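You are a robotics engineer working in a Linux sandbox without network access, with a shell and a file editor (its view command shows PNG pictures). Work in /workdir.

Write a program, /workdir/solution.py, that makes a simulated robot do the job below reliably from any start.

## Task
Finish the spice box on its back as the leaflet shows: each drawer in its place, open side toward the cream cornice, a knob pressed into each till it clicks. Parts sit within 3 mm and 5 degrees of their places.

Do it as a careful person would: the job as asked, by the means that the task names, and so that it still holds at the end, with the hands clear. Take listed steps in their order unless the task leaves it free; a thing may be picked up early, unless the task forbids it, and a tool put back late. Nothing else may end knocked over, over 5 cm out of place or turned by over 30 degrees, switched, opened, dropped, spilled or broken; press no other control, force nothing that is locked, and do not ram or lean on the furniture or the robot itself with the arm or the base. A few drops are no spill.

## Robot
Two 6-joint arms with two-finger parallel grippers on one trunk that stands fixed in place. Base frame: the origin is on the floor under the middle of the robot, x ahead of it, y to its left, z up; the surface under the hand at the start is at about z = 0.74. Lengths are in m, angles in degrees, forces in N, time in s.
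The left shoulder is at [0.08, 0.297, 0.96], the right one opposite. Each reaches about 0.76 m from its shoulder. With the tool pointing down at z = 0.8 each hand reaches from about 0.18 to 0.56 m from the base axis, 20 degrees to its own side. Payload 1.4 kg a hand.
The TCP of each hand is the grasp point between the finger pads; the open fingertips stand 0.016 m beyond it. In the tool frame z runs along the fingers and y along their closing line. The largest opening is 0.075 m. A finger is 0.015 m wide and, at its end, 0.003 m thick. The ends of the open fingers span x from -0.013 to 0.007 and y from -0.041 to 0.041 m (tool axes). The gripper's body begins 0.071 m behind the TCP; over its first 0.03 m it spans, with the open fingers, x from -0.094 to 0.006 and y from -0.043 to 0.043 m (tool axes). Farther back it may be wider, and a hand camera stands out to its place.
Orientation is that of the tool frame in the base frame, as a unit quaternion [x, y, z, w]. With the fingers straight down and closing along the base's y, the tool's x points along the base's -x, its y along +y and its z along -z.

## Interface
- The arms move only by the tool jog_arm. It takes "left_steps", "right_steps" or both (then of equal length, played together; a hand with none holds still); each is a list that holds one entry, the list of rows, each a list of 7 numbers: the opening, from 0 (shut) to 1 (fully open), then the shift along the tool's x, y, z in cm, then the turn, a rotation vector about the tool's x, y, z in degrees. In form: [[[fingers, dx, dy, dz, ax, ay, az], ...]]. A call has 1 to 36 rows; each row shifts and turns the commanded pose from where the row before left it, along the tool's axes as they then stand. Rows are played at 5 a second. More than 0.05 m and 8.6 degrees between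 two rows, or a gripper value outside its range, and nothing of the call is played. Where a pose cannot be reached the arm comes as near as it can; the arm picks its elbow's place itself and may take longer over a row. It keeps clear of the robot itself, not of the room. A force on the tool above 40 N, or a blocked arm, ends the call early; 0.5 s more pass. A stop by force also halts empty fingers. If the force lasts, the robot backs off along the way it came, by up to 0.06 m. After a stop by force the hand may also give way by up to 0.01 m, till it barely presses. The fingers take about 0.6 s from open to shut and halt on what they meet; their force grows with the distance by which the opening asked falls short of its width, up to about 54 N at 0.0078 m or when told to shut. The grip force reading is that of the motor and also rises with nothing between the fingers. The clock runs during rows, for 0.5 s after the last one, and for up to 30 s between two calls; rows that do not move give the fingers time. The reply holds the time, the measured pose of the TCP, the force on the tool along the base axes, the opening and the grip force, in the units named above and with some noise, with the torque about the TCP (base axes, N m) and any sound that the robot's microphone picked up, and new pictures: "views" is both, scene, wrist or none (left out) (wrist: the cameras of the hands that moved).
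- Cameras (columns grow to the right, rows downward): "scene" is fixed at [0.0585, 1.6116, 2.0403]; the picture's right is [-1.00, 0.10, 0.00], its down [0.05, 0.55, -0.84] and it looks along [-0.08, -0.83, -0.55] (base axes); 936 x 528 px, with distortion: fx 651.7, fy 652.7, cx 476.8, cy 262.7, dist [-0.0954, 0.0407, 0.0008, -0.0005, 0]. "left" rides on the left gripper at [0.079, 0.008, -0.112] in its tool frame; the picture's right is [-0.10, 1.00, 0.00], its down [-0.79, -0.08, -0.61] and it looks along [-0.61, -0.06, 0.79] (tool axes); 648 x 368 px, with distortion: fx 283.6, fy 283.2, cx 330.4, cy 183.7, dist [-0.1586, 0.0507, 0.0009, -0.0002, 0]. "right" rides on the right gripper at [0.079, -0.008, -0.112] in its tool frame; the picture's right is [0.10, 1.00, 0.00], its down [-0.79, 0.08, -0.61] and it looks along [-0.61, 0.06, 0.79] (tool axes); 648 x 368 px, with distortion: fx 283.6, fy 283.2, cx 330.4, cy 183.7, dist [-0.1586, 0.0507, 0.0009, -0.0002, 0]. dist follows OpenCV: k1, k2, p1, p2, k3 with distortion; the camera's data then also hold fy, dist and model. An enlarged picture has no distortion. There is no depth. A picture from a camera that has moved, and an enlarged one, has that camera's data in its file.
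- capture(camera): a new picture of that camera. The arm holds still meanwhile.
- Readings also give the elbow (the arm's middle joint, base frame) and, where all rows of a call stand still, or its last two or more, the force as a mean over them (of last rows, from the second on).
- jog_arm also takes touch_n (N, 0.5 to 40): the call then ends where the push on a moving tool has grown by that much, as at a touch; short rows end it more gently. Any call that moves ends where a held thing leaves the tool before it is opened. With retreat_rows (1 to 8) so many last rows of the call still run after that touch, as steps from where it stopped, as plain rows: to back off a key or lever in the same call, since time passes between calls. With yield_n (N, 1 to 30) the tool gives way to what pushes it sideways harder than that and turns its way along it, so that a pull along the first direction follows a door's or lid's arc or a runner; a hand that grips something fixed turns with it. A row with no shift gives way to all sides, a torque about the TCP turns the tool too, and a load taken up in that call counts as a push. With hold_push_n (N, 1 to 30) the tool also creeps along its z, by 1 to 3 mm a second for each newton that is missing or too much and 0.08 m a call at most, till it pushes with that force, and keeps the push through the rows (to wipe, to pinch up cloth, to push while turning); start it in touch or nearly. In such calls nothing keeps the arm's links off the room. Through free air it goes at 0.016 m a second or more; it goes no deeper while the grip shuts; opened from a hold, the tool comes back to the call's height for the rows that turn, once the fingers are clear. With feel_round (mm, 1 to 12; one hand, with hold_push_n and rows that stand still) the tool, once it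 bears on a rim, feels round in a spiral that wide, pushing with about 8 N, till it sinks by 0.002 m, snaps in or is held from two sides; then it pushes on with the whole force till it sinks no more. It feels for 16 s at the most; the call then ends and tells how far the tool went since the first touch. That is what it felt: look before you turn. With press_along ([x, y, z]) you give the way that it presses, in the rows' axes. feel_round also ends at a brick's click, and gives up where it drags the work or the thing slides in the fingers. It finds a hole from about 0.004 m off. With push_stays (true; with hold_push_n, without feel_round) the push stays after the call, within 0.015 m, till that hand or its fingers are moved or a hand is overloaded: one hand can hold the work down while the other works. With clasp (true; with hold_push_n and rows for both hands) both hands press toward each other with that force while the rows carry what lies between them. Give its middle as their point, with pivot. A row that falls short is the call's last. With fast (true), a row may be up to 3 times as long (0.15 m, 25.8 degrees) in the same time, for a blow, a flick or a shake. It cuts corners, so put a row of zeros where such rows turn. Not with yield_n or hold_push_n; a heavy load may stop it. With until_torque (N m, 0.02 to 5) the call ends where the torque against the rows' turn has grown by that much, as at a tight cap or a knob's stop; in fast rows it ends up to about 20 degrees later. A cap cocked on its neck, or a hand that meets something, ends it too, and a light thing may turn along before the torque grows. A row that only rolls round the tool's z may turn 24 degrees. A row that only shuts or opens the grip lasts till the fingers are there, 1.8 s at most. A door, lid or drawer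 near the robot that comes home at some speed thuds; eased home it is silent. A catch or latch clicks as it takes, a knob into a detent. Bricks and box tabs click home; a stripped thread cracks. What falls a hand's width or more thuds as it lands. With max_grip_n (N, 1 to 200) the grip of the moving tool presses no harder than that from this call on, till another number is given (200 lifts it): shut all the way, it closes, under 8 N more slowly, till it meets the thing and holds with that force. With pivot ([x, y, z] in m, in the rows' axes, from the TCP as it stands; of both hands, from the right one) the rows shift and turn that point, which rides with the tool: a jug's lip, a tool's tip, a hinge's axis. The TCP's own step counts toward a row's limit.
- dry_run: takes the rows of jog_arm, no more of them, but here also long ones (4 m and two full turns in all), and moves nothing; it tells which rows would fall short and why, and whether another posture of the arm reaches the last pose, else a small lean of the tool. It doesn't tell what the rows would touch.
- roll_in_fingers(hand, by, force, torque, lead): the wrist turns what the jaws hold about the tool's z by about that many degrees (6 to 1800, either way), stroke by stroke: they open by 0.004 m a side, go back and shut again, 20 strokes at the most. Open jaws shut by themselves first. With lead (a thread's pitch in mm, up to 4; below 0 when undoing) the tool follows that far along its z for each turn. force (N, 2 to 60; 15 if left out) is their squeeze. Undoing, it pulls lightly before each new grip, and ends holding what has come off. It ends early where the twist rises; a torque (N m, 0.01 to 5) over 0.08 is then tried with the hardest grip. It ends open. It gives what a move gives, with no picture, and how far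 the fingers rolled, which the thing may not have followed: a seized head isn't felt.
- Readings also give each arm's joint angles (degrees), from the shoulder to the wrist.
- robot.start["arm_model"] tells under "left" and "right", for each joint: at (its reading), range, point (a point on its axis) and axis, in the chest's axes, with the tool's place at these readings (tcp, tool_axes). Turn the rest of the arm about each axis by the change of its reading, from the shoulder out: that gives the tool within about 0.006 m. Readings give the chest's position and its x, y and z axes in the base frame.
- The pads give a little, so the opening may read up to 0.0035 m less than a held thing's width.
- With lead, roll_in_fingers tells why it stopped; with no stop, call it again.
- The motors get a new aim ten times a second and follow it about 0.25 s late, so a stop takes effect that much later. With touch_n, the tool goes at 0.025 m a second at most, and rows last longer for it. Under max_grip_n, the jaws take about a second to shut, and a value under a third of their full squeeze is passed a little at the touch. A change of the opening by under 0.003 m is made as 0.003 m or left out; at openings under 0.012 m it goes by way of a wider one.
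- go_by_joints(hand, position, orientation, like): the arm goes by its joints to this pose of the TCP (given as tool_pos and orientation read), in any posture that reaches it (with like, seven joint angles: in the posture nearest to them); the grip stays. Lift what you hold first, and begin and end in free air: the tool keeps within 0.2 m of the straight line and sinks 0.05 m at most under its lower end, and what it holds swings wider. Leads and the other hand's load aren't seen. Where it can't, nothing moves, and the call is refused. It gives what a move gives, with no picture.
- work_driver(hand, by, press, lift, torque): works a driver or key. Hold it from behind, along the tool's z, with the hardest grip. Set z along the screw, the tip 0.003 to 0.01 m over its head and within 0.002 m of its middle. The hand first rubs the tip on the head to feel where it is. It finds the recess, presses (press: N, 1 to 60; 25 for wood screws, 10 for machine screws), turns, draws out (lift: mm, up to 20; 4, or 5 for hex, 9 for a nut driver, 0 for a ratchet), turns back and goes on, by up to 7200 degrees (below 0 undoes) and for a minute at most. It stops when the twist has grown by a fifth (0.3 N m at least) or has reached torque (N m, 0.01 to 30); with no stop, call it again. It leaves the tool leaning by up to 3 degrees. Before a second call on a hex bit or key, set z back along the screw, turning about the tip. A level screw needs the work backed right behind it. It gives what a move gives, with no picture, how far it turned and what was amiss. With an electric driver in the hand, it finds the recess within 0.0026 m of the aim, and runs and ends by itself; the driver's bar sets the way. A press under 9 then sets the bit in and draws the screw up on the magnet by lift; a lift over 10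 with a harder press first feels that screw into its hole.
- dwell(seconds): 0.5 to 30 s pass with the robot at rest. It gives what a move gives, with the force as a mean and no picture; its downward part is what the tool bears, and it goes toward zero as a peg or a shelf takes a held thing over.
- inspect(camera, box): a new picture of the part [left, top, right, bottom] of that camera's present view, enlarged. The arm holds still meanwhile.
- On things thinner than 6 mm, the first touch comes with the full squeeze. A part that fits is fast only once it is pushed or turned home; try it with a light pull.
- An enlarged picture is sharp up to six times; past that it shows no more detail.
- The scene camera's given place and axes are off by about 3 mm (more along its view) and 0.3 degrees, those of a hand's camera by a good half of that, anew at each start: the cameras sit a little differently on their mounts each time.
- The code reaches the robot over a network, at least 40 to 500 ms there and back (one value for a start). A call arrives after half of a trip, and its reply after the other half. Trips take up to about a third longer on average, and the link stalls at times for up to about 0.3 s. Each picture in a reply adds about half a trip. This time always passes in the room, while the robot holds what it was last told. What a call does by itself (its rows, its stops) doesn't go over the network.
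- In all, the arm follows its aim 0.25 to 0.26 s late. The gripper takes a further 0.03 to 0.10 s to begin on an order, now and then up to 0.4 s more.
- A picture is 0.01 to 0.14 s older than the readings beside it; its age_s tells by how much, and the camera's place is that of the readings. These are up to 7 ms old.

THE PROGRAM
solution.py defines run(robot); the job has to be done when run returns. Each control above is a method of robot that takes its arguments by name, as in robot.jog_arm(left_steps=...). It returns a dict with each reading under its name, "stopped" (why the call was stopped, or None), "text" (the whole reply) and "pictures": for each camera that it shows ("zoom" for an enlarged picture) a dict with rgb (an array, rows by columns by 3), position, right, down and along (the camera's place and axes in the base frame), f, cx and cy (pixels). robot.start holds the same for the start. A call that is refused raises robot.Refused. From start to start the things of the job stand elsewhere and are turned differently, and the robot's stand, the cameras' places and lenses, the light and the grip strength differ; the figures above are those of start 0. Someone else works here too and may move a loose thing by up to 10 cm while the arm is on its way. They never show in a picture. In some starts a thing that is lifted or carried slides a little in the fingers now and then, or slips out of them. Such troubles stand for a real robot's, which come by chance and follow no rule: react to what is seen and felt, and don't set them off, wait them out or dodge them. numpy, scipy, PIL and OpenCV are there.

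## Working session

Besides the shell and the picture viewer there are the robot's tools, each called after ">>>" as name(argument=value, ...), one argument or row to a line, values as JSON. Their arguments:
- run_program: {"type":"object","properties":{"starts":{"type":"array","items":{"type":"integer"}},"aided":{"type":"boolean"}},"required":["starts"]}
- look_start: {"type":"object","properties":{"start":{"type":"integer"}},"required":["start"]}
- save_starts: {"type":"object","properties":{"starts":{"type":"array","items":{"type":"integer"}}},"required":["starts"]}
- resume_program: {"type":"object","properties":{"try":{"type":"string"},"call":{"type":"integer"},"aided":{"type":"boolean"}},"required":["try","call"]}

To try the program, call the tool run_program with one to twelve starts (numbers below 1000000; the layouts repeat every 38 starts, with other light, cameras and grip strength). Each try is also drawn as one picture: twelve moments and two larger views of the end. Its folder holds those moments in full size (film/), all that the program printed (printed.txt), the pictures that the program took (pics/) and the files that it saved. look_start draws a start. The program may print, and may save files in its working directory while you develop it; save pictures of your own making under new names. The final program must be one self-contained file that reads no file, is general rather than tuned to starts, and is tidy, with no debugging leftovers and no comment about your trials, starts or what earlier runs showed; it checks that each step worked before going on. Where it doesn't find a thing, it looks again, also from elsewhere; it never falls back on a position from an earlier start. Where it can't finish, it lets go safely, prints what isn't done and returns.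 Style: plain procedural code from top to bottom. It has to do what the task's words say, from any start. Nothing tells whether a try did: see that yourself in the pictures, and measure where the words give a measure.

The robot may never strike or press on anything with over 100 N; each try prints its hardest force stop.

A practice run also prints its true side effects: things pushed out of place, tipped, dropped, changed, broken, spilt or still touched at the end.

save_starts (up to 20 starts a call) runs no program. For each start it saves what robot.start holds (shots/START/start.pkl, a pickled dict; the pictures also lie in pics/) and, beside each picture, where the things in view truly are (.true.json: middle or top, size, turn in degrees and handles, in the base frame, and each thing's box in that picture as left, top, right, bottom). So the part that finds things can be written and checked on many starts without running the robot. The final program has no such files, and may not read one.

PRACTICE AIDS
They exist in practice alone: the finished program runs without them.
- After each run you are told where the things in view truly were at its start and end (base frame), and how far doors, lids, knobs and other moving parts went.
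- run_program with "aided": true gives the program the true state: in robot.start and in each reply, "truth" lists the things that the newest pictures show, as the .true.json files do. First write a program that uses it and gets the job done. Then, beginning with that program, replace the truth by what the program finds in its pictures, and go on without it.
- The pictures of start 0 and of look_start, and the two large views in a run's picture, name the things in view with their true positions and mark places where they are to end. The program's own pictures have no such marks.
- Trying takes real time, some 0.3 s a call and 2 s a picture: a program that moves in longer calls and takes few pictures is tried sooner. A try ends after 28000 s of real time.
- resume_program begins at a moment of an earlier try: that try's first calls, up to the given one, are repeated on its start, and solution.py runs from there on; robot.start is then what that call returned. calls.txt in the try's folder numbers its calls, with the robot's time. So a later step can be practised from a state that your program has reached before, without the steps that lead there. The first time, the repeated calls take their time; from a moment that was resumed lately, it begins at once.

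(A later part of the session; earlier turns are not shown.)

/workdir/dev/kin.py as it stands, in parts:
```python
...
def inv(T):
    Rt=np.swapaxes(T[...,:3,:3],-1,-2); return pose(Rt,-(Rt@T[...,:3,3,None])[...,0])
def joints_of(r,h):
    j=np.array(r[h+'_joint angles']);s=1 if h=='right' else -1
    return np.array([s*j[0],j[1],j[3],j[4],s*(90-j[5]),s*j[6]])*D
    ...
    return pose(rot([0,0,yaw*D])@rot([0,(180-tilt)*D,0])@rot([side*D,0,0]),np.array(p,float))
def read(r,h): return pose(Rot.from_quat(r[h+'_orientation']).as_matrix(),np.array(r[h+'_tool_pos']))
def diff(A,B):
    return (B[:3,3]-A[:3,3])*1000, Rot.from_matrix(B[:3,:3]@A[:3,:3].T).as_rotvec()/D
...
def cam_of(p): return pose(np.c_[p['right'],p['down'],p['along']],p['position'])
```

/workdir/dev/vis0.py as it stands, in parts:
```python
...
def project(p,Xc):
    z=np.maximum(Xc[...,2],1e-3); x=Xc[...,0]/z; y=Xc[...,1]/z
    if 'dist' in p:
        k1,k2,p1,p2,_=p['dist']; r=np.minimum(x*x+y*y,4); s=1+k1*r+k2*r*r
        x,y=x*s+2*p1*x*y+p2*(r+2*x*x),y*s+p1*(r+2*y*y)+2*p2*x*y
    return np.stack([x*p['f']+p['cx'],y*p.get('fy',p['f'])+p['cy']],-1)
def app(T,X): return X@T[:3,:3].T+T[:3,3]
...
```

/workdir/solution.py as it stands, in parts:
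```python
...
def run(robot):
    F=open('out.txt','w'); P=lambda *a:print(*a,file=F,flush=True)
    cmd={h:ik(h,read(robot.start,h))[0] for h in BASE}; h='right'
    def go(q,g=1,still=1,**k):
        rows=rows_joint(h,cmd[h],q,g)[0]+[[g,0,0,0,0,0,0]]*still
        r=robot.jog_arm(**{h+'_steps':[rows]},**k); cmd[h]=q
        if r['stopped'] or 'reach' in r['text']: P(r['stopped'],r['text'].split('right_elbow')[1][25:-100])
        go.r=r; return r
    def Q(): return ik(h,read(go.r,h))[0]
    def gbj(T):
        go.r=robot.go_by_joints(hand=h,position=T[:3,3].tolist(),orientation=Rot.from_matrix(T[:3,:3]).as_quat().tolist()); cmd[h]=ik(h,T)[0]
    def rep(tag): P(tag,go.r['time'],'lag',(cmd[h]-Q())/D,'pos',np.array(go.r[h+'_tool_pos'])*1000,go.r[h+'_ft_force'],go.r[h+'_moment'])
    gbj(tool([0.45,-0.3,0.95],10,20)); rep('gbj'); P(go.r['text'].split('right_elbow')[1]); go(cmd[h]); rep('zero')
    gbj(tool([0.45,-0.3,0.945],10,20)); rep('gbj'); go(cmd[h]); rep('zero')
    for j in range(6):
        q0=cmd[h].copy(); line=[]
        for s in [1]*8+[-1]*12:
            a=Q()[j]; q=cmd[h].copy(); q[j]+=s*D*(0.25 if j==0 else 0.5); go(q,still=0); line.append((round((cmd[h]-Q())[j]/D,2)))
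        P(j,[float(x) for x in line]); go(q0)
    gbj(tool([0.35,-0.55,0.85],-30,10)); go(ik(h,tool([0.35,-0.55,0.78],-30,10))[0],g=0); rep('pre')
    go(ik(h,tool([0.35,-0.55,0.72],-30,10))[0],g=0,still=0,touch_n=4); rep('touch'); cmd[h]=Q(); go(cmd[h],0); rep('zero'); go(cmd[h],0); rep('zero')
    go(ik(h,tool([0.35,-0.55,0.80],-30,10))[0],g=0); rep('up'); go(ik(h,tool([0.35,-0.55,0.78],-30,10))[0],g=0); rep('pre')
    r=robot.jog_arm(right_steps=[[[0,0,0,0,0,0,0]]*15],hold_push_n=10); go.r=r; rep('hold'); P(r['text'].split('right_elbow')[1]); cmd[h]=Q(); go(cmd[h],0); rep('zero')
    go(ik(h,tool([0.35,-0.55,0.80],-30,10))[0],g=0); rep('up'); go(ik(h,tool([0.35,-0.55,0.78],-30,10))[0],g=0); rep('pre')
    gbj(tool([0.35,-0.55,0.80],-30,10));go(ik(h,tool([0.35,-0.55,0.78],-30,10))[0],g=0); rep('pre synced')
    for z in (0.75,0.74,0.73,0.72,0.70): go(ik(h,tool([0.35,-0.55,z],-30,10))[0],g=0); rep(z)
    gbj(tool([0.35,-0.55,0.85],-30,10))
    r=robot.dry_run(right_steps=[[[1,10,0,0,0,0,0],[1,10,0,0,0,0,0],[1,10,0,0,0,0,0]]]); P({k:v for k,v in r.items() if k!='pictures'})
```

View /workdir/v/a.png

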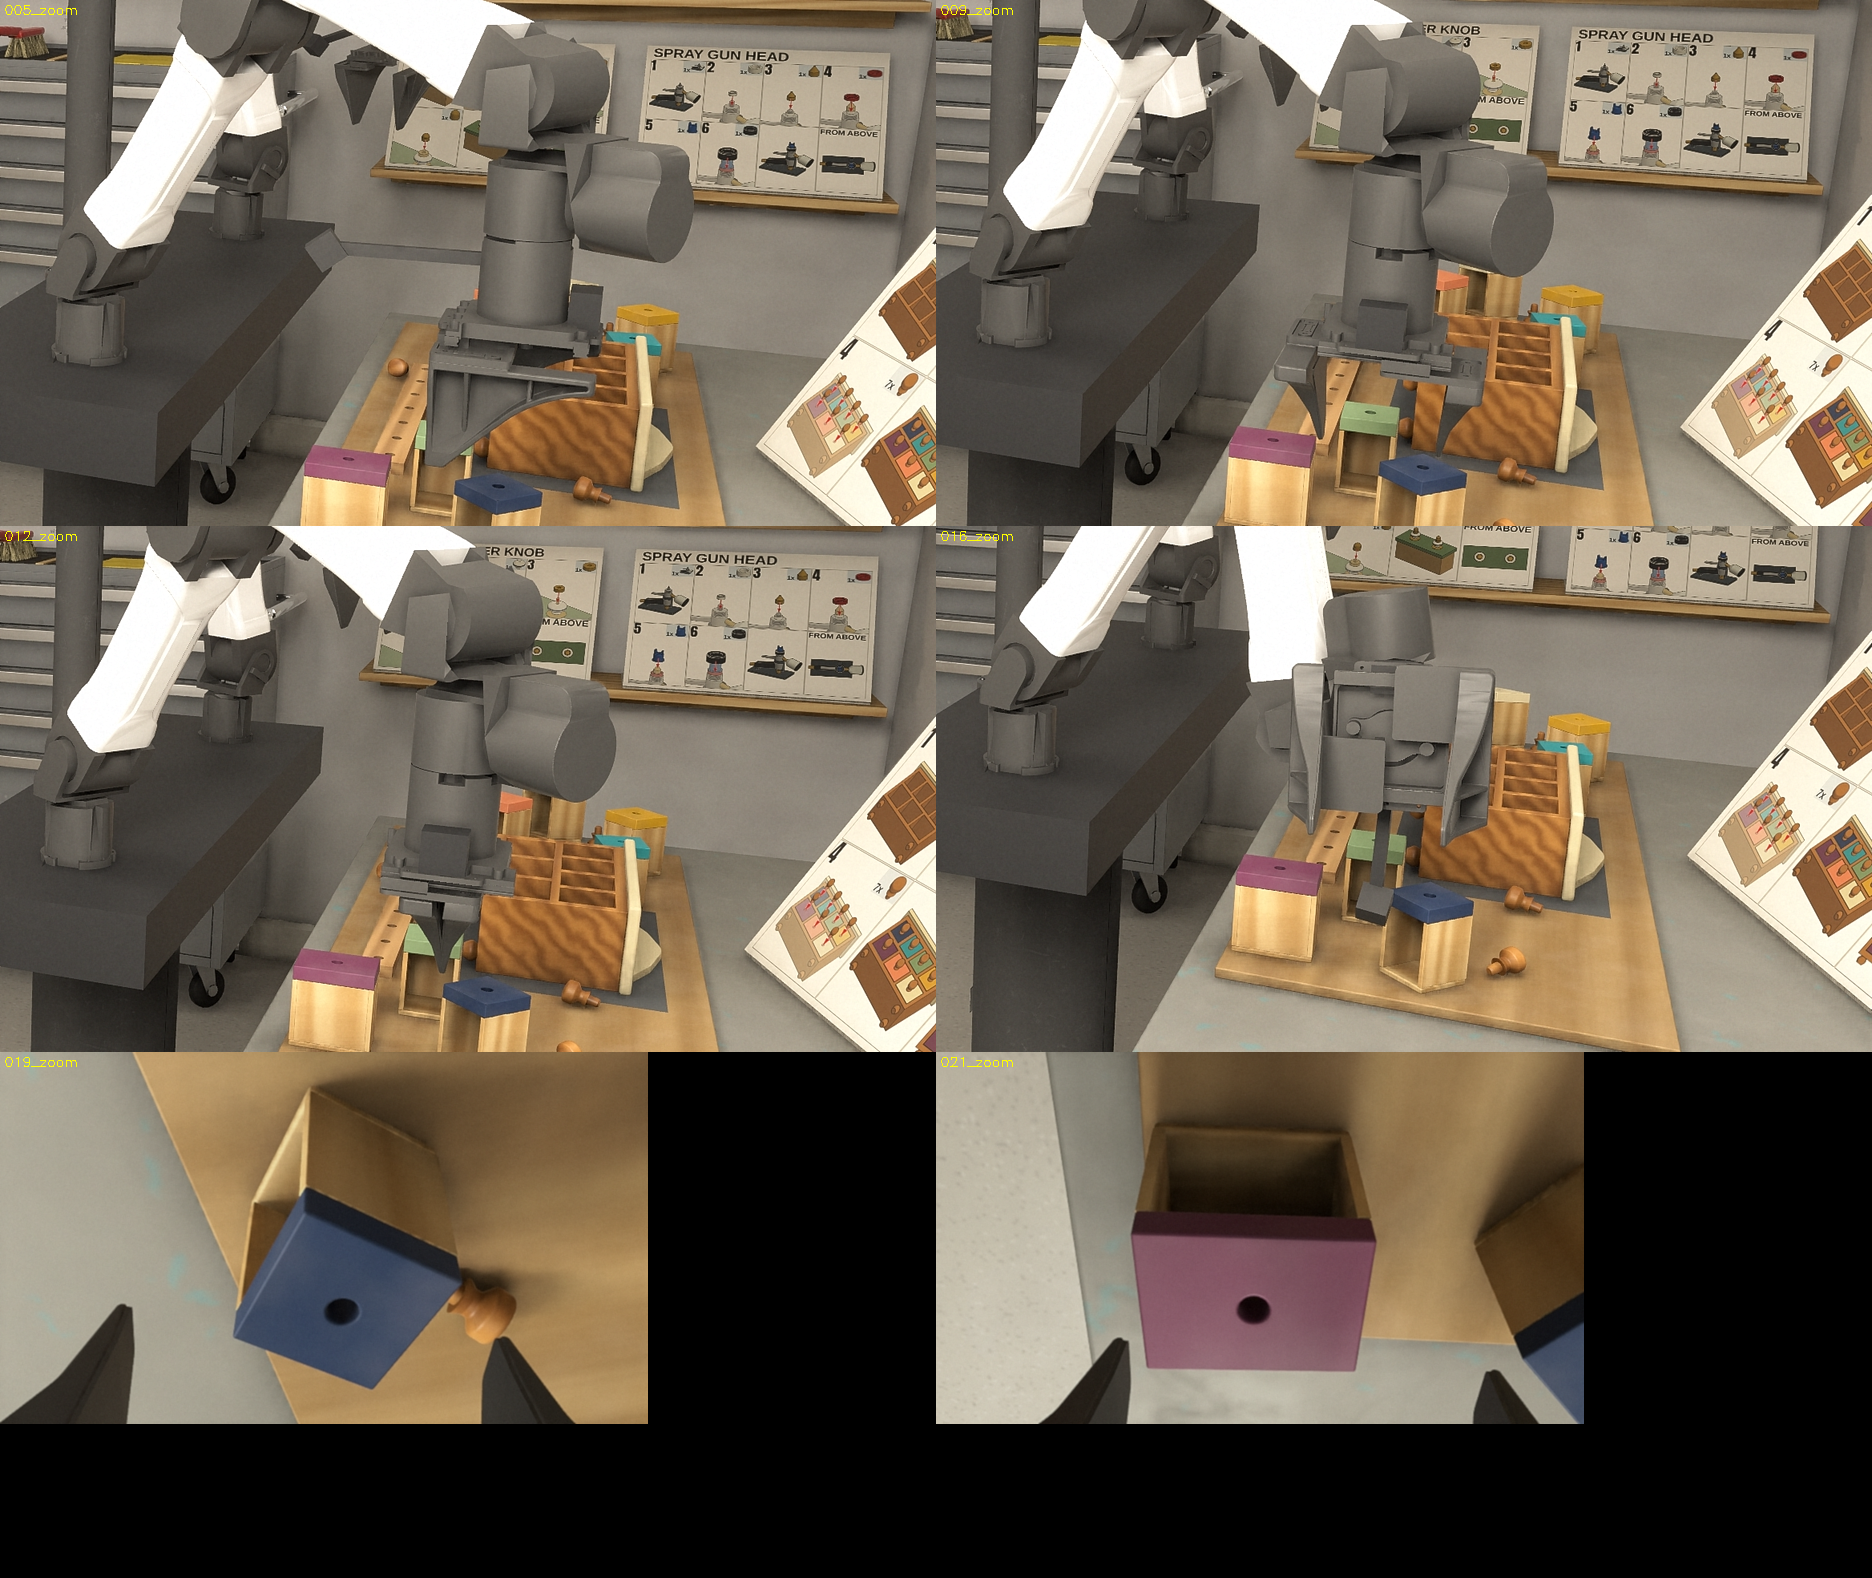

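```bash
cd /workdir/dev; python3 - <<'E'
from vis0 import *
import json
from scipy.optimize import least_squares
p=json.load(open('../runs/006_start2/pics/016_zoom.json')); print(p.keys())
C=inv(cam_of(p))
obs=np.array([(1088-936,823-526),(1088-936,893-526),(1236-936,637-526),(1235-936,687-526)])
f=lambda v:(project(p,app(C,np.array([(v[0],-v[1],v[2]),(v[0],-v[1],v[3]),(v[0],v[1],v[2]),(v[0],v[1],v[3])])))-obs).ravel()
s=least_squares(f,[.13,.4,.9,.8]); print(s.x,s.fun)
E
```

```text
dict_keys(['position', 'right', 'down', 'along', 'f', 'cx', 'cy', 'age_s'])
[0.15000961 0.38747294 0.84138794 0.7762358 ] [-4.01579947 -5.4954182  -6.77101194 -4.0519149   9.37192414  8.67081946
  7.33363699  6.14895613]
```

```bash
cd /workdir/dev; python3 - <<'E'
from vis0 import *
import json
p=json.load(open('../runs/006_start2/pics/016_zoom.json')); C=cam_of(p); print(C[:3,3])
def ray(u,v): return C[:3,:3]@[(u-p['cx'])/p['f'],(v-p['cy'])/p['f'],1]
def at(u,v,k,z): d=ray(u,v); return C[:3,3]+d*(z-C[k,3])/d[k]
print(at(1021-936,763-526,1,-0.3),at(1172-936,643-526,1,0.3))
for z in (0.87,0.893):
    a=at(1088-936,823-526,2,z); print(a,at(1088-936,893-526,1,a[1]),at(1236-936,637-526,2,z))
E
```

```text
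[ 0.462  -1.535   1.2424]
[ 0.06430237 -0.3         0.85532688] [0.07108831 0.3        0.85473376]
[ 0.1789443  -0.48115912  0.87      ] [ 0.18117476 -0.48115912  0.81173722] [0.15223911 0.29845517 0.87      ]
[ 0.19642626 -0.54624596  0.893     ] [ 0.19851896 -0.54624596  0.83833562] [0.17137042 0.18521815 0.893     ]
```

```bash
mkdir -p /workdir/src; cd /workdir/src
cat > p1_base.py <<'E'
"""Finish the spice box: seven drawers into their cells, then a knob pressed into each.

Places are kept in the box's frame: the origin is the middle of its face, x points to the cornice and z up.
Each arm first learns its own errors from pictures of the box; all else is then measured with the hand cameras.
"""
import itertools
from types import SimpleNamespace

import cv2
import numpy as np
from scipy.spatial.transform import Rotation

MM, DEG = 0.001, np.pi / 180
UP = np.array([0.0, 0.0, 1.0])

# The work: sizes of the parts, and the cell that the leaflet gives to each drawer.
FACE_HEIGHT, BOARD, TABLE = 0.825, -76 * MM, -85 * MM
CELLS = {"blue": (27.5, 82.5), "teal": (27.5, 27.5), "green": (27.5, -27.5), "yellow": (27.5, -82.5),
         "purple": (-27.5, 73.33), "orange": (-27.5, 0.0), "cream": (-27.5, -73.33)}
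CARCASS = np.array([(-61, -116, -76), (61, 116, 0)]) * MM
CORNICE = np.array([(61, -124, -76), (70, 124, 8)]) * MM
CREST = np.array([(70, -110, -76), (101, 110, -55)]) * MM
FEET = np.array([(-74, -112, -76), (-61, 112, -4)]) * MM
RACK = np.array([(-160, -170, -76), (-130, 170, -64)]) * MM
PLANK = np.array([(-195, -400, -85), (135, 400, -76)]) * MM
AREA = np.array([(-230, -540), (220, 540)]) * MM

# The arms: joint ranges, the wrist's place in the tool frame, and how far each joint trails and jumps.
SHOULDERS = {"left": (0.06, 0.3, 0.96), "right": (0.06, -0.3, 0.96)}
WRIST = np.array([-44.0, 0.0, -166.2]) * MM
LOWEST = np.array([-148, -88, 2, -88, -88, -118]) * DEG
HIGHEST = np.array([148, 118, 175, 88, 88, 118]) * DEG
TRAIL = np.array([0.42, 1.6, 1.0, 1.35, 1.2, 1.0]) * DEG
JUMP = np.array([0.3, 0.5, 0.7, 0.4, 0.3, 0.15]) * DEG
FULL_OPENING = 75 * MM

# An arm's errors: joint offsets, sag per N m, gear play, the stand's place and the camera's seat.
OFFSET, SAG, PLAY, STAND, SEAT = (slice(k, k + 6) for k in range(0, 30, 6))
ERROR_UNITS = np.r_[[DEG] * 21, [MM] * 3, [DEG] * 3, [MM] * 3]
USUAL_ERRORS = ERROR_UNITS * np.r_[[0] * 6, 0, 0.055, 0.02, 0.35, 0.55, 0, -0.14, -0.05, -0.02, -0.08, -0.13, -0.1,
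                                   0, -0.9, 0, 0, 0, 0, [0] * 6]
ERROR_SPREAD = ERROR_UNITS * np.r_[0.5, 0.4, 0.6, 4, 1.5, 2.5, 0.01, 0.02, 0.03, 0.15, 0.2, 0.01, [0.03] * 6,
                                   0.2, 0.3, 1, 40, 40, 10, 0.17, 0.17, 0.17, 1.7, 1.7, 3]
VIEW_SCATTER = np.diag(np.r_[[0.1 * DEG] * 3, [0.4 * MM] * 3] ** 2)


# ---------------------------------------------------------------- poses

def pose(rotation, position):
    shape = np.broadcast_shapes(np.shape(rotation)[:-2], np.shape(position)[:-1])
    out = np.zeros(shape + (4, 4))
    out[..., :3, :3], out[..., :3, 3], out[..., 3, 3] = rotation, position, 1
    return out


def shift(position):
    return pose(np.eye(3), position)


def turn(axis, angle):
    vector = np.multiply.outer(angle, np.eye(3)["xyz".index(axis)])
    return twist(np.concatenate([vector, 0 * vector], -1))


def twist(motion):
    """The pose for a rotation vector followed by a position."""
    motion = np.asarray(motion, float)
    rotation = Rotation.from_rotvec(motion[..., :3].reshape(-1, 3)).as_matrix()
    return pose(rotation.reshape(motion.shape[:-1] + (3, 3)), motion[..., 3:])


def untwist(frame):
    vector = Rotation.from_matrix(frame[..., :3, :3].reshape(-1, 3, 3)).as_rotvec()
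    return np.concatenate([vector.reshape(frame.shape[:-2] + (3,)), frame[..., :3, 3]], -1)


def inverse(frame):
    back = np.swapaxes(frame[..., :3, :3], -1, -2)
    return pose(back, -(back @ frame[..., :3, 3:])[..., 0])


def carried(frame, points):
    """Points of a frame (or of each of several frames) in the outer frame."""
    origin = frame[..., :3, 3] if np.ndim(points) == 1 else frame[..., None, :3, 3]
    return points @ np.swapaxes(frame[..., :3, :3], -1, -2) + origin


def length(vectors):
    return np.linalg.norm(vectors, axis=-1)


def unit(vectors):
    return vectors / np.maximum(length(vectors), 1e-12)[..., None]


def corners(block):
    return np.array(list(itertools.product(*np.transpose(block))))


def lattice(low, high, step):
    axes = [np.linspace(a, b, int(np.ceil((b - a) / step)) + 1) for a, b in zip(low, high)]
    return np.stack(np.meshgrid(*axes, indexing="ij"), -1).reshape(-1, len(axes))


def crossed(points, eye, block):
    """Whether a block lies between the points and the eye."""
    way = np.where(abs(eye - points) < 1e-9, 1e-9, eye - points)
    low, high = (block[0] + 0.3 * MM - points) / way, (block[1] - 0.3 * MM - points) / way
    enter, leave = np.minimum(low, high).max(-1), np.maximum(low, high).min(-1)
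    return (leave > np.maximum(enter, 0)) & (enter < 1)


# ---------------------------------------------------------------- the arm's geometry and its errors

def forward(joints):
    """The tool's pose, seen from the shoulder."""
    swing, upper, elbow, wrist, side, roll = (joints[..., k, None] for k in range(6))
    outward = np.concatenate([np.cos(swing), np.sin(swing), 0 * swing], -1)
    pitch = upper + elbow + wrist
    links = [np.sin(a) * outward + np.cos(a) * UP
             for a in (upper, upper + elbow - 13.76 * DEG, pitch, pitch + np.pi / 2)]
    centre = 0.02 * outward + 0.264 * links[0] + 0.2522 * links[1] + 0.074 * links[2]
    z = np.cos(side) * links[2] + np.sin(side) * np.cross(UP, outward)
    x = np.cos(roll) * links[3] + np.sin(roll) * np.cross(z, links[3])
    rotation = np.stack([x, np.cross(z, x), z], -1)
    return pose(rotation, centre - rotation @ WRIST)


def backward(tool):
    """The joints for a pose seen from the shoulder, and how far the elbow is from being stretched."""
    centre, x, z = carried(tool, WRIST), tool[..., :3, 0], tool[..., :3, 2]
    swing = np.arctan2(centre[..., 1], centre[..., 0])
    cos, sin = np.cos(swing), np.sin(swing)
    pitch = np.arctan2(z[..., 0] * cos + z[..., 1] * sin, z[..., 2]) % (2 * np.pi)
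    side = np.arcsin(np.clip(z[..., 1] * cos - z[..., 0] * sin, -1, 1))
    unrolled = np.stack([np.cos(pitch) * cos, np.cos(pitch) * sin, -np.sin(pitch)], -1)
    roll = np.arctan2((x * np.cross(z, unrolled)).sum(-1), (x * unrolled).sum(-1))
    out = length(centre[..., :2]) - 0.02 - 0.074 * np.sin(pitch)
    rise = centre[..., 2] - 0.074 * np.cos(pitch)
    bend = np.arccos(np.clip((out ** 2 + rise ** 2 - 0.264 ** 2 - 0.2522 ** 2) / (2 * 0.264 * 0.2522), -1, 1))
    upper = np.arctan2(out, rise) - np.arctan2(0.2522 * np.sin(bend), 0.264 + 0.2522 * np.cos(bend))
    elbow = bend + 13.76 * DEG
    return np.stack([swing, upper, elbow, pitch - upper - elbow, side, roll], -1), bend


def deflection(errors, joints, way):
    """How far the links stand from where the motors read."""
    upper, elbow, wrist, side = (joints[..., k] for k in range(1, 5))
    pitch = upper + elbow + wrist
    on_wrist = np.sin(pitch) * (1.0 + 0.52 * np.cos(side))
    on_elbow = on_wrist + 5.2 * np.sin(upper + elbow - 13.76 * DEG)
    load = np.stack([0 * side, on_elbow + 8.3 * np.sin(upper), on_elbow, on_wrist,
                     0.52 * np.sin(side) * np.cos(pitch), 0 * side], -1)
    return errors[OFFSET] + errors[SAG] * load + errors[PLAY] * way


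def tool_at(arm, joints, way=0, errors=None):
    errors = arm.errors if errors is None else errors
    return arm.root @ twist(errors[STAND]) @ forward(joints + deflection(errors, joints, way))


def tool_now(arm):
    return tool_at(arm, arm.joints, arm.way)


def camera_at(arm, joints, way=0, errors=None):
    errors = arm.errors if errors is None else errors
    return tool_at(arm, joints, way, errors) @ arm.mount @ twist(errors[SEAT])


def joints_for(arm, tool):
    """The readings that put the true tool at a pose, and the room left to the nearest joint's end."""
    links, bend = backward(inverse(arm.root @ twist(arm.errors[STAND])) @ tool)
    joints = links - deflection(arm.errors, links - deflection(arm.errors, links, 0), 0)
    return joints, np.minimum(np.minimum(joints - LOWEST, HIGHEST - joints).min(-1), bend - 8 * DEG)


def error_slopes(arm, joints, way):
    """How the camera's pose changes with each of the arm's errors."""
    back = inverse(camera_at(arm, joints, way))
    return np.stack([untwist(camera_at(arm, joints, way, arm.errors + step) @ back) / 1e-6
                     for step in np.eye(30) * 1e-6], -1)


def camera_doubt(arm, joints, way=0):
    slopes = error_slopes(arm, joints, way)
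    return slopes @ arm.doubt @ np.swapaxes(slopes, -1, -2) + VIEW_SCATTER


def calibrate(arm):
    """Fit the arm's errors to all its sights of the box."""
    joints, way, seen, weight = (np.array(column) for column in zip(*arm.sights))
    for _ in range(4):
        miss = untwist(seen @ inverse(camera_at(arm, joints, way)))
        slopes = error_slopes(arm, joints, way)
        trust = weight / (1 + np.einsum("ni,nij,nj->n", miss, weight, miss) / 30)[:, None, None]
        pull = np.swapaxes(slopes, 1, 2) @ trust
        arm.doubt = np.linalg.inv((pull @ slopes).sum(0) + np.diag(ERROR_SPREAD ** -2))
        arm.errors = arm.errors + arm.doubt @ ((pull @ miss[..., None]).sum(0)[:, 0]
                                               + (USUAL_ERRORS - arm.errors) / ERROR_SPREAD ** 2)


# ---------------------------------------------------------------- the hand's shape and what is in its way

def hand_parts(opening):
    """Convex parts of the gripper in the tool frame: fingertips, then finger roots, then the body."""
    tip = [(3, 16, 3), (-8, 16, 3), (6, 6, 4), (-14, 8, 4), (8, -10, 7), (-25, -10, 7)]
    root = [(8, -10, 7), (-25, -10, 7), (11, -44, 22), (-46, -44, 22)]
    parts = [np.array([(x * MM, side * (opening / 2 + outer * thick * MM), z * MM)
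                       for x, z, thick in shape for outer in (0, 1)]) for shape in (tip, root) for side in (1, -1)]
    half = max(43, opening / 2 / MM + 25)
    return parts + [corners(np.array([(-94, -half, -85), (13, half, -50)]) * MM)]


def hand_points(opening):
    """Points on the hand's surface: those of the fingertips, and those of all the rest."""
    parts = hand_parts(opening)
    spans = [np.linspace(a, b, count) for part, count in zip(parts, (3, 3, 3, 3, 7))
             for a, b in itertools.combinations(part, 2)]
    points = np.vstack(spans)
    points = points[np.unique(np.round(points / (5 * MM)), axis=0, return_index=True)[1]]
    points = points[(points[:, 2] > -51 * MM) | (points[:, 0] > 12 * MM) | (abs(points[:, 1]) > 42 * MM)]
    ring = np.array([(np.cos(a), np.sin(a), 0) for a in np.arange(8) * np.pi / 4])
    camera = np.array([(x, y, z) for x, z in ((90, -96), (104, -112), (88, -126), (74, -108)) for y in (-19, 0, 19)])
    rest = [points[points[:, 2] < -11 * MM], camera * MM, np.linspace((10, 0, -108), (70, 0, -108), 4) * MM,
            WRIST + 55 * MM * ring, WRIST + 32 * MM * ring + 50 * MM * UP]
    return points[points[:, 2] >= -11 * MM], np.vstack(rest)


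def map_cells(points):
    return (np.clip((points[..., 0] + 0.7) / (2 * MM) + 0.5, 0, 599).astype(np.int32),
            np.clip((points[..., 1] + 0.9) / (2 * MM) + 0.5, 0, 899).astype(np.int32))


def raise_map(heights, points, top=None):
    """Raise the map to a solid's top all over its footprint."""
    patch = np.zeros(heights.shape, np.uint8)
    cv2.fillConvexPoly(patch, cv2.convexHull(np.column_stack(map_cells(points)[::-1])), 1)
    np.maximum(heights, points[:, 2].max() if top is None else top, out=heights, where=patch > 0)


def map_room(job, without=None):
    """Map the height of all that a hand could meet, grown sideways by 2, 6 and 12 mm."""
    heights = np.full((600, 900), TABLE, np.float32)
    for block in (PLANK, RACK, CARCASS, CORNICE, CREST, FEET):
        raise_map(heights, corners(block))
    trunk = job.arms[0].root @ shift(-job.arms[0].shoulder)
    for block in ([(-0.2, -0.44, 0), (0.15, 0.44, 0.855)], [(-0.2, -0.07, 0), (0.05, 0.07, 2)],
                  [(0, 0.24, 0), (0.12, 0.36, 1.0)], [(0, -0.36, 0), (0.12, -0.24, 1.0)]):
        raise_map(heights, carried(trunk, corners(np.array(block))))
    x, y = np.meshgrid(np.arange(600) * 2 * MM - 0.7, np.arange(900) * 2 * MM - 0.9, indexing="ij")
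    for normal, reach in job.leaflet:
        np.maximum(heights, TABLE + np.minimum(2 * (x * normal[0] + y * normal[1] - reach), 0.27), out=heights,
                   where=abs(y) < 0.33)
    if not job.surveyed:
        raise_map(heights, np.c_[corners(AREA), np.zeros(4)])
    for thing in job.things:
        if thing is not without and thing.pose is not None:
            for part in thing.solids:
                raise_map(heights, carried(thing.pose, part))
    job.heights = [cv2.dilate(heights, cv2.getStructuringElement(cv2.MORPH_ELLIPSE, (size, size)))
                   for size in (3, 7, 13)]


def headroom(heights, frames, points):
    """For each frame, how far the lowest of its points stands over the map."""
    out = np.empty(len(frames))
    for k in range(0, len(frames), 4000):
        placed = carried(frames[k:k + 4000].astype(np.float32), points.astype(np.float32))
        out[k:k + 4000] = (placed[..., 2] - heights[map_cells(placed)]).min(-1)
    return out


# ---------------------------------------------------------------- moving an arm

def new_arm(name, start):
    arm = SimpleNamespace(name=name, shoulder=np.array(SHOULDERS[name]), errors=USUAL_ERRORS.copy(),
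                          doubt=np.diag(ERROR_SPREAD ** 2), sights=[], way=np.zeros(6), dials=None,
                          trail=np.array([-TRAIL, TRAIL]), grip=1.0, load=np.zeros((0, 3)))
    read(arm, start)
    side = 1 if name == "right" else -1
    arm.mount = pose(Rotation.from_matrix([[0.0975 * side, -0.7871, -0.6091], [0.9952, 0.0771 * side, 0.0597 * side],
                                           [0, -0.612, 0.7909]]).as_matrix(), (0.079, -0.00775 * side, -0.11235))
    arm.root = shift(arm.shoulder - (0.44, -0.06, FACE_HEIGHT))
    arm.aim = arm.joints.copy()
    return arm


def read(arm, reply):
    rotation = Rotation.from_quat(reply[arm.name + "_orientation"]).as_matrix()
    arm.joints = backward(pose(rotation, np.array(reply[arm.name + "_tool_pos"]) - arm.shoulder))[0]
    side = 1 if arm.name == "right" else -1
    dials = np.array(reply[arm.name + "_joint angles"])[[0, 1, 3, 4, 5, 6]] * (side, 1, 1, 1, -side, side)
    if arm.dials is not None:
        arm.way = np.clip(arm.way + (dials - arm.dials) / 0.15, -1, 1)
    arm.dials, arm.opening = dials, reply[arm.name + "_gripper_width"]
    arm.force, arm.text = np.array(reply[arm.name + "_ft_force"]), reply["text"]


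def regain_aim(job, arm):
    """Make the commanded pose known again by sending the arm to where it is."""
    here = forward(np.clip(arm.joints, LOWEST + DEG, HIGHEST - DEG))
    try:
        read(arm, job.robot.go_by_joints(hand=arm.name, position=(here[:3, 3] + arm.shoulder).tolist(),
                                         orientation=Rotation.from_matrix(here[:3, :3]).as_quat().tolist()))
    except job.robot.Refused:
        log("regain refused")  #dbg
    arm.aim = backward(here)[0]


def play(job, arm, aims, grip=None, still=1, pace=1.0, **options):
    """Send the joints' aim through some postures. Tells whether all rows were played."""
    arm.grip = arm.grip if grip is None else float(np.clip(grip, 0, 1))
    path = [arm.aim]
    for aim in np.clip(np.reshape(aims, (-1, 6)), LOWEST + 0.3 * DEG, HIGHEST - 0.3 * DEG):
        frames = forward(np.linspace(path[-1], aim, 21))
        steps = untwist(inverse(frames[:-1]) @ frames[1:])
        count = 20 * max(length(steps[:, 3:]).max() / (40 * MM), length(steps[:, :3]).max() / (7.5 * DEG)) / pace
        path += list(np.linspace(path[-1], aim, max(int(np.ceil(count)), 1) + 1)[1:])
    frames = forward(np.array(path + [path[-1]] * still))
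    steps = untwist(inverse(frames[:-1]) @ frames[1:])
    rows = np.column_stack([np.full(len(steps), arm.grip), steps[:, 3:] * 100, steps[:, :3] / DEG]).tolist()
    for k in range(0, len(rows), 36):
        reply = job.robot.jog_arm(**{arm.name + "_steps": [rows[k:k + 36]]}, **options)
        read(arm, reply)
        trace(job, arm, reply)  #dbg
        if reply["stopped"] or "out of reach" in reply["text"]:
            regain_aim(job, arm)
            return False
    arm.aim = path[-1]
    return True


def follow(job, arm, postures, pace=1.0, **options):
    """Bring the joints through some postures, each aim leading by what its joint trails."""
    aims, last = [], arm.joints
    for posture in np.reshape(postures, (-1, 6)):
        moving, lead = abs(posture - last) > 0.02 * DEG, np.where(posture > last, arm.trail[1], arm.trail[0])
        aims += [last + lead * moving] * (len(aims) == 0) + [posture + lead * moving]
        before, last = last, posture
    done = play(job, arm, aims, pace=pace, **options)
    trailing = arm.aim - arm.joints
    for side, went in enumerate((last - before < -DEG, last - before > DEG)):
        usual = went & done & (abs(trailing - arm.trail[side]) < TRAIL)
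        arm.trail[side] += 0.25 * (trailing - arm.trail[side]) * usual
    return done


def settle(job, arm, goal, tip, within, lean=1.5 * DEG, tries=10):
    """Bring a point of the tool to its place in a goal pose, by the joints that stick the least."""
    choices = np.array(list(itertools.product((0, 1), repeat=6)))[1:]
    weights = 1 / np.r_[[lean] * 3, np.broadcast_to(within, 3)]
    stuck = np.zeros(6)
    for attempt in range(tries + 1):
        frames = tool_at(arm, arm.joints + np.vstack([np.zeros(6), np.eye(6) * 1e-5]), arm.way)
        frames = np.concatenate([frames, goal[None]])
        changes = np.c_[untwist(frames[1:] @ inverse(frames[0]))[:, :3],
                        carried(frames[1:], tip) - carried(frames[0], tip)] * weights
        slopes, miss = changes[:6].T / 1e-5, changes[6]
        if max(length(miss[:3]), length(miss[3:])) < 1 or attempt == tries:
            log("  settle", attempt, miss[:3] / weights[:3] / DEG, miss[3:] / weights[3:] / MM)  #dbg
            return length(miss[3:]) < 1.5
        used = slopes * choices[:, None]
        steps = np.linalg.pinv(used) @ miss
        chance = (JUMP * length(slopes.T)) ** 2 * (0.06 + 0.3 * np.clip(1 - abs(steps) / JUMP, 0, 1))
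        best = (((steps @ slopes.T - miss) ** 2).sum(1) + (choices * chance).sum(1)).argmin()
        step, before = steps[best] * choices[best], arm.joints
        way = np.sign(step)
        step -= arm.errors[PLAY] * (way - arm.way) * choices[best]
        stuck *= way == np.sign(stuck)
        lead = np.where(way > 0, arm.trail[1], arm.trail[0]) * choices[best]
        if not play(job, arm, before + step + lead + stuck, still=1):
            return False
        stuck = np.where(abs(arm.joints - before) < 0.1 * DEG, stuck + 0.4 * JUMP * way, 0)
    return False


def travel(job, arm, goal):
    """Go to a posture through free air, straight or by way of higher postures."""
    points = np.vstack(hand_points(max(arm.opening, arm.grip * FULL_OPENING * (len(arm.load) == 0))) + (arm.load,))
    for _ in range(2):
        lifts = np.array([(0, 0, 0, 0, 0, 0)] + [(0, -a, -b, c, 0, 0) for a, b, c in
                         ((5, 0, 0), (10, 0, 0), (18, 0, 0), (30, 0, 0), (5, 8, 4), (10, 16, 8), (16, 26, 12))]) * DEG
        ends = np.array([arm.joints, goal])
        vias = [(np.linspace(*ends, 4)[1:3] + lift) for lift in lifts]
        vias += [ends + (a, b) for a in lifts for b in lifts]
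        routes = np.array([[ends[0], *np.clip(via, LOWEST + 3 * DEG, HIGHEST - 3 * DEG), ends[1]] for via in vias])
        samples = np.concatenate([np.linspace(routes[:, k], routes[:, k + 1], count, axis=1)
                                  for k, count in enumerate((10, 24, 10))], 1)
        frames = tool_at(arm, samples)
        room = headroom(job.heights[2], frames.reshape(-1, 4, 4), points).reshape(len(routes), -1)
        gone = np.cumsum(length(np.diff(frames[..., :3, 3], axis=1, prepend=frames[:, :1, :3, 3])), 1)
        wanted = np.minimum(room[:, :1] + 0.4 * gone, room[:, -1:] + 0.4 * (gone[:, -1:] - gone))
        lack = np.maximum(np.minimum(wanted, 35 * MM) - room, 0).max(1)
        best = (gone[:, -1] + 30 * lack).argmin()
        if lack[best] > 10 * MM: log("  tight route", lack[best], room[best].min())  #dbg
        if follow(job, arm, routes[best, 1:], still=2):
            return True
    return False


def park(job, arm):
    side = np.sign(arm.shoulder[1])
    if abs(arm.joints[0] - side * 45 * DEG) > 5 * DEG or tool_now(arm)[2, 3] < 0.17:
        travel(job, arm, np.array([side * 45, 0, 88, 72, 0, 0]) * DEG)


def use(job, arm):
    """Clear the table's air for one arm."""
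    if job.active not in (None, arm):
        park(job, job.active)
    job.active = arm
E
cat > p2_vision.py <<'E'


# ---------------------------------------------------------------- pictures and edges

def project(shot, points):
    """Pixels for points of the box's frame."""
    return pixels(shot, carried(inverse(shot.pose), points))


def pixels(lens, local):
    depth = np.maximum(local[..., 2], MM)
    x, y = local[..., 0] / depth, local[..., 1] / depth
    k1, k2, p1, p2 = lens.dist[:4]
    radius = np.minimum(x * x + y * y, 4)
    scale = 1 + k1 * radius + k2 * radius ** 2
    return np.stack([x * scale + 2 * p1 * x * y + p2 * (radius + 2 * x * x),
                     y * scale + p1 * (radius + 2 * y * y) + 2 * p2 * x * y], -1) * lens.focus + lens.centre


def sample(image, spots, smooth=True):
    grid = np.clip(spots, -9, 4000).reshape(-1, spots.shape[-2], 2).astype(np.float32)
    values = cv2.remap(image, grid, None, cv2.INTER_LINEAR if smooth else cv2.INTER_NEAREST,
                       borderMode=cv2.BORDER_REPLICATE)
    return values.reshape(spots.shape[:-1] + image.shape[2:])


def in_view(shot, spots):
    return sample(shot.free, spots, False) > 0


def develop(arm, picture):
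    """A picture with its camera's true pose and a mask of where the hand does not cover it."""
    told = pose(Rotation.from_matrix(np.c_[picture["right"], picture["down"], picture["along"]]).as_matrix(),
                picture["position"] - arm.shoulder)
    seat = inverse(forward(arm.joints) @ arm.mount) @ told
    shot = SimpleNamespace(arm=arm, joints=arm.joints, way=arm.way, seat=seat, rgb=picture["rgb"],
                           pose=camera_at(arm, arm.joints, arm.way) @ seat, zoom=picture["f"] / 284,
                           focus=np.array([picture["f"], picture.get("fy", picture["f"])]),
                           centre=np.array([picture["cx"], picture["cy"]]), dist=picture.get("dist", np.zeros(5)))
    shot.grain = max(1, shot.zoom / 2)
    shot.tone = cv2.GaussianBlur(np.sqrt(shot.rgb.astype(np.float32) / 255), (0, 0), 0.7 * shot.grain)
    shot.tool = tool_now(arm)
    covered = np.zeros(shot.rgb.shape[:2], np.uint8)
    for part in hand_parts(arm.opening):
        cv2.fillConvexPoly(covered, cv2.convexHull(project(shot, carried(shot.tool, part)).astype(np.int32)), 1)
    shot.free = (cv2.distanceTransform(1 - covered, cv2.DIST_L2, 3) > 4 * shot.zoom).astype(np.uint8)
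    cv2.rectangle(shot.free, (0, 0), (covered.shape[1] - 1, covered.shape[0] - 1), 0, 6)
    return shot


def photograph(job, arm, around=None):
    """A picture from a hand, whole or enlarged around some points."""
    if around is None:
        shot = develop(arm, job.robot.capture(camera=arm.name)["pictures"][arm.name])
    else:
        spots = pixels(arm.lens, carried(inverse(camera_at(arm, arm.joints, arm.way)), around))
        size = np.array(arm.lens.rgb.shape[1::-1])
        half = size / 2 * np.clip((np.ptp(spots, axis=0) / size).max(), 1 / 6, 0.7)
        middle = np.clip((spots.min(0) + spots.max(0)) / 2, half, size - half)
        box = np.r_[middle - half, middle + half].round().astype(int).tolist()
        shot = develop(arm, job.robot.inspect(camera=arm.name, box=box)["pictures"]["zoom"])
    keep(job, shot)  #dbg
    return shot


def rectangle(low, high, z):
    ring = [(low[0], low[1], z), (high[0], low[1], z), (high[0], high[1], z), (low[0], high[1], z)]
    return [(ring[k], ring[(k + 1) % 4]) for k in range(4)]


def circle(centre, radius, count):
    """Points on a level circle, with their directions."""
    angles = np.arange(count) * 2 * np.pi / count
    outward = np.c_[np.cos(angles), np.sin(angles), 0 * angles]
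    return np.c_[centre + radius * outward, np.cross(UP, outward)]


def dotted(lines, step):
    """Points along lines, with their directions."""
    dots = []
    for a, b in np.array(lines, float):
        count = max(3, int(length(b - a) / step))
        dots.append(np.c_[a + np.outer((np.arange(count) + 0.8) / (count + 0.6), b - a), [unit(b - a)] * count])
    return np.vstack(dots)


def face_lines():
    lines = rectangle(*CARCASS, 0)
    for x, y in CELLS.values():
        half = np.array([23.4, 23.3 if x > 0 else 32.5])
        lines += rectangle(((x, y) - half) * MM, ((x, y) + half) * MM, 0)
    return lines


def box_edges():
    sides = [((CARCASS[0, 0], y, 0), (CARCASS[0, 0], y, BOARD)) for y in CARCASS[:, 1]]
    near = face_lines() + sides + rectangle(*CORNICE, CORNICE[1, 2])[1:2]
    far = (rectangle(*CARCASS, -75 * MM) + rectangle(*RACK, RACK[1, 2]) + rectangle(*PLANK, -75.6 * MM)
           + rectangle((-0.09, -0.15), (0.1, 0.15), -75.6 * MM))
    holes = [circle((-0.145, 0.05 * k, RACK[1, 2]), 3.8 * MM, 8) for k in range(-3, 4)]
    return np.vstack([dotted(near, 6 * MM), dotted(far, 11 * MM)] + holes)


BOX_EDGES = box_edges()


def box_outline(eye):
    return BOX_EDGES[~crossed(BOX_EDGES[:, :3], eye, CARCASS) & ~crossed(BOX_EDGES[:, :3], eye, CORNICE)]


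def edges_in(shot, frame, outline):
    """An outline's points that a picture shows: in their own frame, as pixels, and the pixels' normals."""
    dots = outline(carried(inverse(frame), shot.pose[:3, 3]))
    spots, ahead = project(shot, carried(frame, np.array([dots[:, :3], dots[:, :3] + 0.1 * MM * dots[:, 3:]])))
    shown = in_view(shot, spots) if len(dots) else []
    return dots[shown, :3], spots[shown], unit(ahead - spots)[shown, ::-1] * (-1, 1)


def nearest_edges(shot, spots, normals, reach):
    """How far along each normal a picture's edge lies, in grains, and how strong it is."""
    offsets = np.arange(-reach - 1, reach + 1.01, 0.5)
    across = spots[:, None] + offsets[:, None] * normals[:, None] * shot.grain
    along = (normals[:, ::-1] * (-1, 1))[:, None] * shot.grain
    profile = sum(sample(shot.tone, across + k * along) for k in (-1, 0, 1)) / 3
    slope = length(profile[:, 2:] - profile[:, :-2])
    before, peak, after = slope[:, :-2], slope[:, 1:-1], slope[:, 2:]
    merit = peak * (peak >= before) * (peak > after) * np.exp(-0.5 * (offsets[2:-2] / (0.8 * reach)) ** 2)
    best = np.arange(len(spots)), merit.argmax(1)
    bulge = np.minimum(before[best] - 2 * peak[best] + after[best], -1e-6)
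    return offsets[2:-2][best[1]] + np.clip(0.25 * (before[best] - after[best]) / bulge, -0.3, 0.3), merit[best]


def fit(outline, frame, shots, stiffness, reaches):
    """Move a frame till its outline lies on the pictures' edges. Gives the frame, its firmness and the hits."""
    start, firmness, hits = frame, np.zeros((6, 6)), np.zeros(0, bool)
    for reach in reaches:
        slopes, gaps, found = [], [], []
        for shot in shots:
            points, spots, normals = edges_in(shot, frame, outline)
            if len(points):
                gap, merit = nearest_edges(shot, spots, normals, reach)
                nudged = project(shot, carried(frame, points + 1e-5 * np.eye(3)[:, None]))
                push = ((nudged - spots) * normals).sum(-1).T / 1e-5 / shot.grain
                slopes, gaps, found = slopes + [np.c_[np.cross(points, push), push]], gaps + [gap], found + [merit]
        if not slopes:
            break
        slopes, gaps, found = np.vstack(slopes), np.concatenate(gaps), np.concatenate(found) > 0.01
        step, drift = np.zeros(6), untwist(inverse(start) @ frame)
        for scale in (0.6, 0.4, 0.25, 0.2, 0.2):
            pull = slopes.T * (found / (1 + ((gaps - slopes @ step) / (scale * reach)) ** 2))
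            firmness = pull @ slopes
            step = np.linalg.solve(firmness + stiffness, pull @ gaps - stiffness @ drift)
        frame, hits = frame @ twist(step), found & (abs(gaps - slopes @ step) < 0.6)
    return SimpleNamespace(pose=frame, firmness=firmness, hits=hits.sum(), share=hits.sum() / max(len(hits), 1))


def best_slide(shot, frame, outline, reach):
    """The shift in pixels that lays an outline best on a picture's edges, and how well."""
    _, spots, normals = edges_in(shot, frame, outline)
    if len(spots) < 8:
        return np.zeros(2), 0
    spots, normals = spots[::len(spots) // 200 + 1], normals[::len(spots) // 200 + 1]
    tone = cv2.GaussianBlur(shot.tone, (0, 0), shot.grain)
    slides = lattice((-reach, -reach), (reach, reach), 1.5) * shot.grain
    moved = spots + slides[:, None]
    change = length(sample(tone, moved + normals * shot.grain) - sample(tone, moved - normals * shot.grain))
    merit = (np.minimum(change, 0.08) * in_view(shot, moved)).mean(1)
    return slides[merit.argmax()], merit.max()


# ---------------------------------------------------------------- finding the box and learning the arms' errors

def anchor(shot, least=110):
    """Correct a picture's pose by the box's edges, and let the arm learn from it."""
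    arm = shot.arm
    doubt = camera_doubt(arm, shot.joints, shot.way)
    blur = 3 * np.sqrt(np.trace(doubt[3:, 3:])) / length(shot.pose[:3, 3]) * shot.focus[0] / shot.grain
    frame = np.eye(4)
    if blur > 5:
        slide = best_slide(shot, frame, box_outline, min(blur, 36))[0] / shot.focus[0]
        frame = shot.pose @ twist([-slide[1], slide[0], 0, 0, 0, 0]) @ inverse(shot.pose)
    match = fit(box_outline, frame, [shot], np.linalg.inv(doubt) / 4, (5, 4, 3, 2, 2) if blur > 5 else (3, 2, 2))
    log("  anchor", arm.name, f"blur {blur:.0f} hits {match.hits} share {match.share:.2f}", untwist(match.pose) / np.r_[[DEG] * 3, [MM] * 3])  #dbg
    if match.hits < least or match.share < 0.5:
        return False
    shot.pose = inverse(match.pose) @ shot.pose
    weight = np.linalg.inv(np.linalg.inv(match.firmness + np.eye(6)) + VIEW_SCATTER)
    arm.sights.append((shot.joints, shot.way, shot.pose @ inverse(shot.seat), weight))
    calibrate(arm)
    return True


def find_box(shot):
    """Search a picture from an arm of unknown errors for the box's face."""
    arm, step = shot.arm, 2 * MM
    pattern = np.zeros((2, 71, 126), np.float32)
    for a, b in (np.array(face_lines())[..., :2] + (0.07, 0.125)) / step:
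        cv2.line(pattern[int(a[1] == b[1])], a[::-1].round().astype(int), b[::-1].round().astype(int), 1)
    pattern = [cv2.GaussianBlur(lines, (0, 0), 1) for lines in pattern]
    plan = np.dstack([*np.meshgrid(np.arange(-0.26, 0.26, step), np.arange(-0.42, 0.42, step), indexing="ij"),
                      np.zeros((260, 420))])
    guesses = []
    for wrist, roll in itertools.product((-7.5, -4.5, -1.5, 1.5, 4.5, 7.5), (-3.5, 0, 3.5)):
        shot.pose = camera_at(arm, shot.joints + np.array([0, 0, 0, wrist, 0, roll]) * DEG) @ shot.seat
        spots = project(shot, plan)
        view, shown = sample(shot.tone[..., 0].copy(), spots), in_view(shot, spots)
        merit = sum(cv2.matchTemplate(np.minimum(abs(np.gradient(view, axis=k)), 0.04) * shown, pattern[k],
                                      cv2.TM_CCOEFF) for k in (0, 1))
        row, column = np.unravel_index(merit.argmax(), merit.shape)
        guesses.append((merit.max(), shift(-plan[row + 35, column + 62]) @ shot.pose))
    matches = []
    for _, camera in sorted(guesses, key=lambda guess: -guess[0])[:6]:
        shot.pose = camera
        match = fit(box_outline, np.eye(4), [shot], np.eye(6) * 1e3, (5, 5, 4, 3, 2, 2))
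        matches.append((match.hits, match.share, inverse(match.pose) @ camera, match.firmness))
    hits, share, shot.pose, firmness = max(matches, key=lambda match: match[0])
    log("  find_box", arm.name, [(int(m[0]), round(float(m[1]), 2)) for m in matches])  #dbg
    if hits < 230 or share < 0.6:
        return False
    weight = np.linalg.inv(np.linalg.inv(firmness) + VIEW_SCATTER)
    arm.sights.append((shot.joints, shot.way, shot.pose @ inverse(shot.seat), weight))
    arm.root = shift((shot.pose - camera_at(arm, shot.joints))[:3, 3] * (1, 1, 0)) @ arm.root
    for _ in range(4):
        calibrate(arm)
    return True


def viewpoints(job, arm, targets, near, far, clear=30 * MM, count=3000):
    """Postures from which the hand's camera sees one of some points over the fingers."""
    draw = job.random.uniform
    targets = np.reshape(targets, (-1, 3))
    targets = targets[job.random.integers(len(targets), size=count)]
    outward = targets - arm.root[:3, 3]
    tools = (turn("z", np.arctan2(outward[:, 1], outward[:, 0]) + draw(-1.7, 1.7, count))
             @ turn("y", np.pi - draw(-0.5, 0.9, count)) @ turn("x", draw(-0.6, 0.6, count)))
    rays = unit(np.c_[draw(-0.3, 0.3, count), draw(-0.45, -0.25, count), np.ones(count)])
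    sighted = carried(arm.mount, rays * draw(near, far, (count, 1)))
    tools[:, :3, 3] = targets - (tools[:, :3, :3] @ sighted[..., None])[..., 0]
    joints, room = joints_for(arm, tools)
    able = (room > 5 * DEG) & (abs(joints[:, 0]) < 80 * DEG) & (joints[:, 1] > -35 * DEG)
    joints, tools = joints[able], tools[able]
    return joints[headroom(job.heights[2], tools, np.vstack(hand_points(FULL_OPENING))) > clear][:400]


def sighted_from(arm, joints, points, far=0.42):
    """For each posture, which points its camera shows well."""
    cameras = camera_at(arm, joints)
    local, eyes = carried(inverse(cameras), points), cameras[:, None, :3, 3]
    return (in_view(arm.lens, pixels(arm.lens, local)) & (abs(local[..., 0]) < 0.85 * local[..., 2])
            & (length(local) < far) & (unit(eyes - points)[..., 2] > 0.5)
            & ~crossed(points, eyes, CARCASS) & ~crossed(points, eyes, CORNICE))


def meet_box(job, arm):
    """Look from several places till the box is found."""
    side = np.sign(arm.shoulder[1])
    for x, y, z, heading, tilt in ((0.34, 0.14, 1.0, -35, 10), (0.4, 0.08, 1.0, -35, 15), (0.28, 0.1, 1.0, -40, 5),
                                   (0.36, 0.04, 1.0, -55, 15), (0.36, 0.25, 1.0, -50, 10), (0.3, 0.0, 1.0, -30, 5)):
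        tool = shift(np.array([x, side * y, z]) - arm.shoulder) @ turn("z", side * heading * DEG)
        follow(job, arm, backward(tool @ turn("y", np.pi - tilt * DEG))[0], still=2)
        shot = photograph(job, arm)
        if find_box(shot):
            job.shots.append(shot)
            return True
    return False


def study_box(job, arm, count):
    """Look at the box from the postures about which the arm's errors are least known."""
    marks = np.c_[lattice(CARCASS[0, :2], CARCASS[1, :2], 0.04), np.zeros(35)]
    postures = viewpoints(job, arm, marks * 0.5, 0.19, 0.36, count=6000)
    postures = postures[sighted_from(arm, postures, marks).mean(1) > 0.7]
    for _ in range(count):
        doubt = np.trace(camera_doubt(arm, postures)[:, 3:, 3:], axis1=1, axis2=2)
        best = (np.sqrt(doubt) * (1 - 0.05 * abs(postures - arm.joints).max(1))).argmax()
        travel(job, arm, postures[best])
        job.shots.append(photograph(job, arm))
        anchor(job.shots[-1])
        postures = np.delete(postures, best, 0)


def survey(job, arm, points, wanted):
    """Take pictures till each point has been shown as often as wanted. Gives what is still wanted."""
    postures = viewpoints(job, arm, points[wanted > 0], 0.24, 0.36) if wanted.max() > 0 else []
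    if len(postures) == 0:
        return wanted
    shown, chosen = sighted_from(arm, postures, points), []
    for _ in range(9):
        gain = shown @ np.maximum(wanted, 0) ** 2
        if gain.max() < 0.012 * len(points):
            break
        chosen.append(postures[gain.argmax()])
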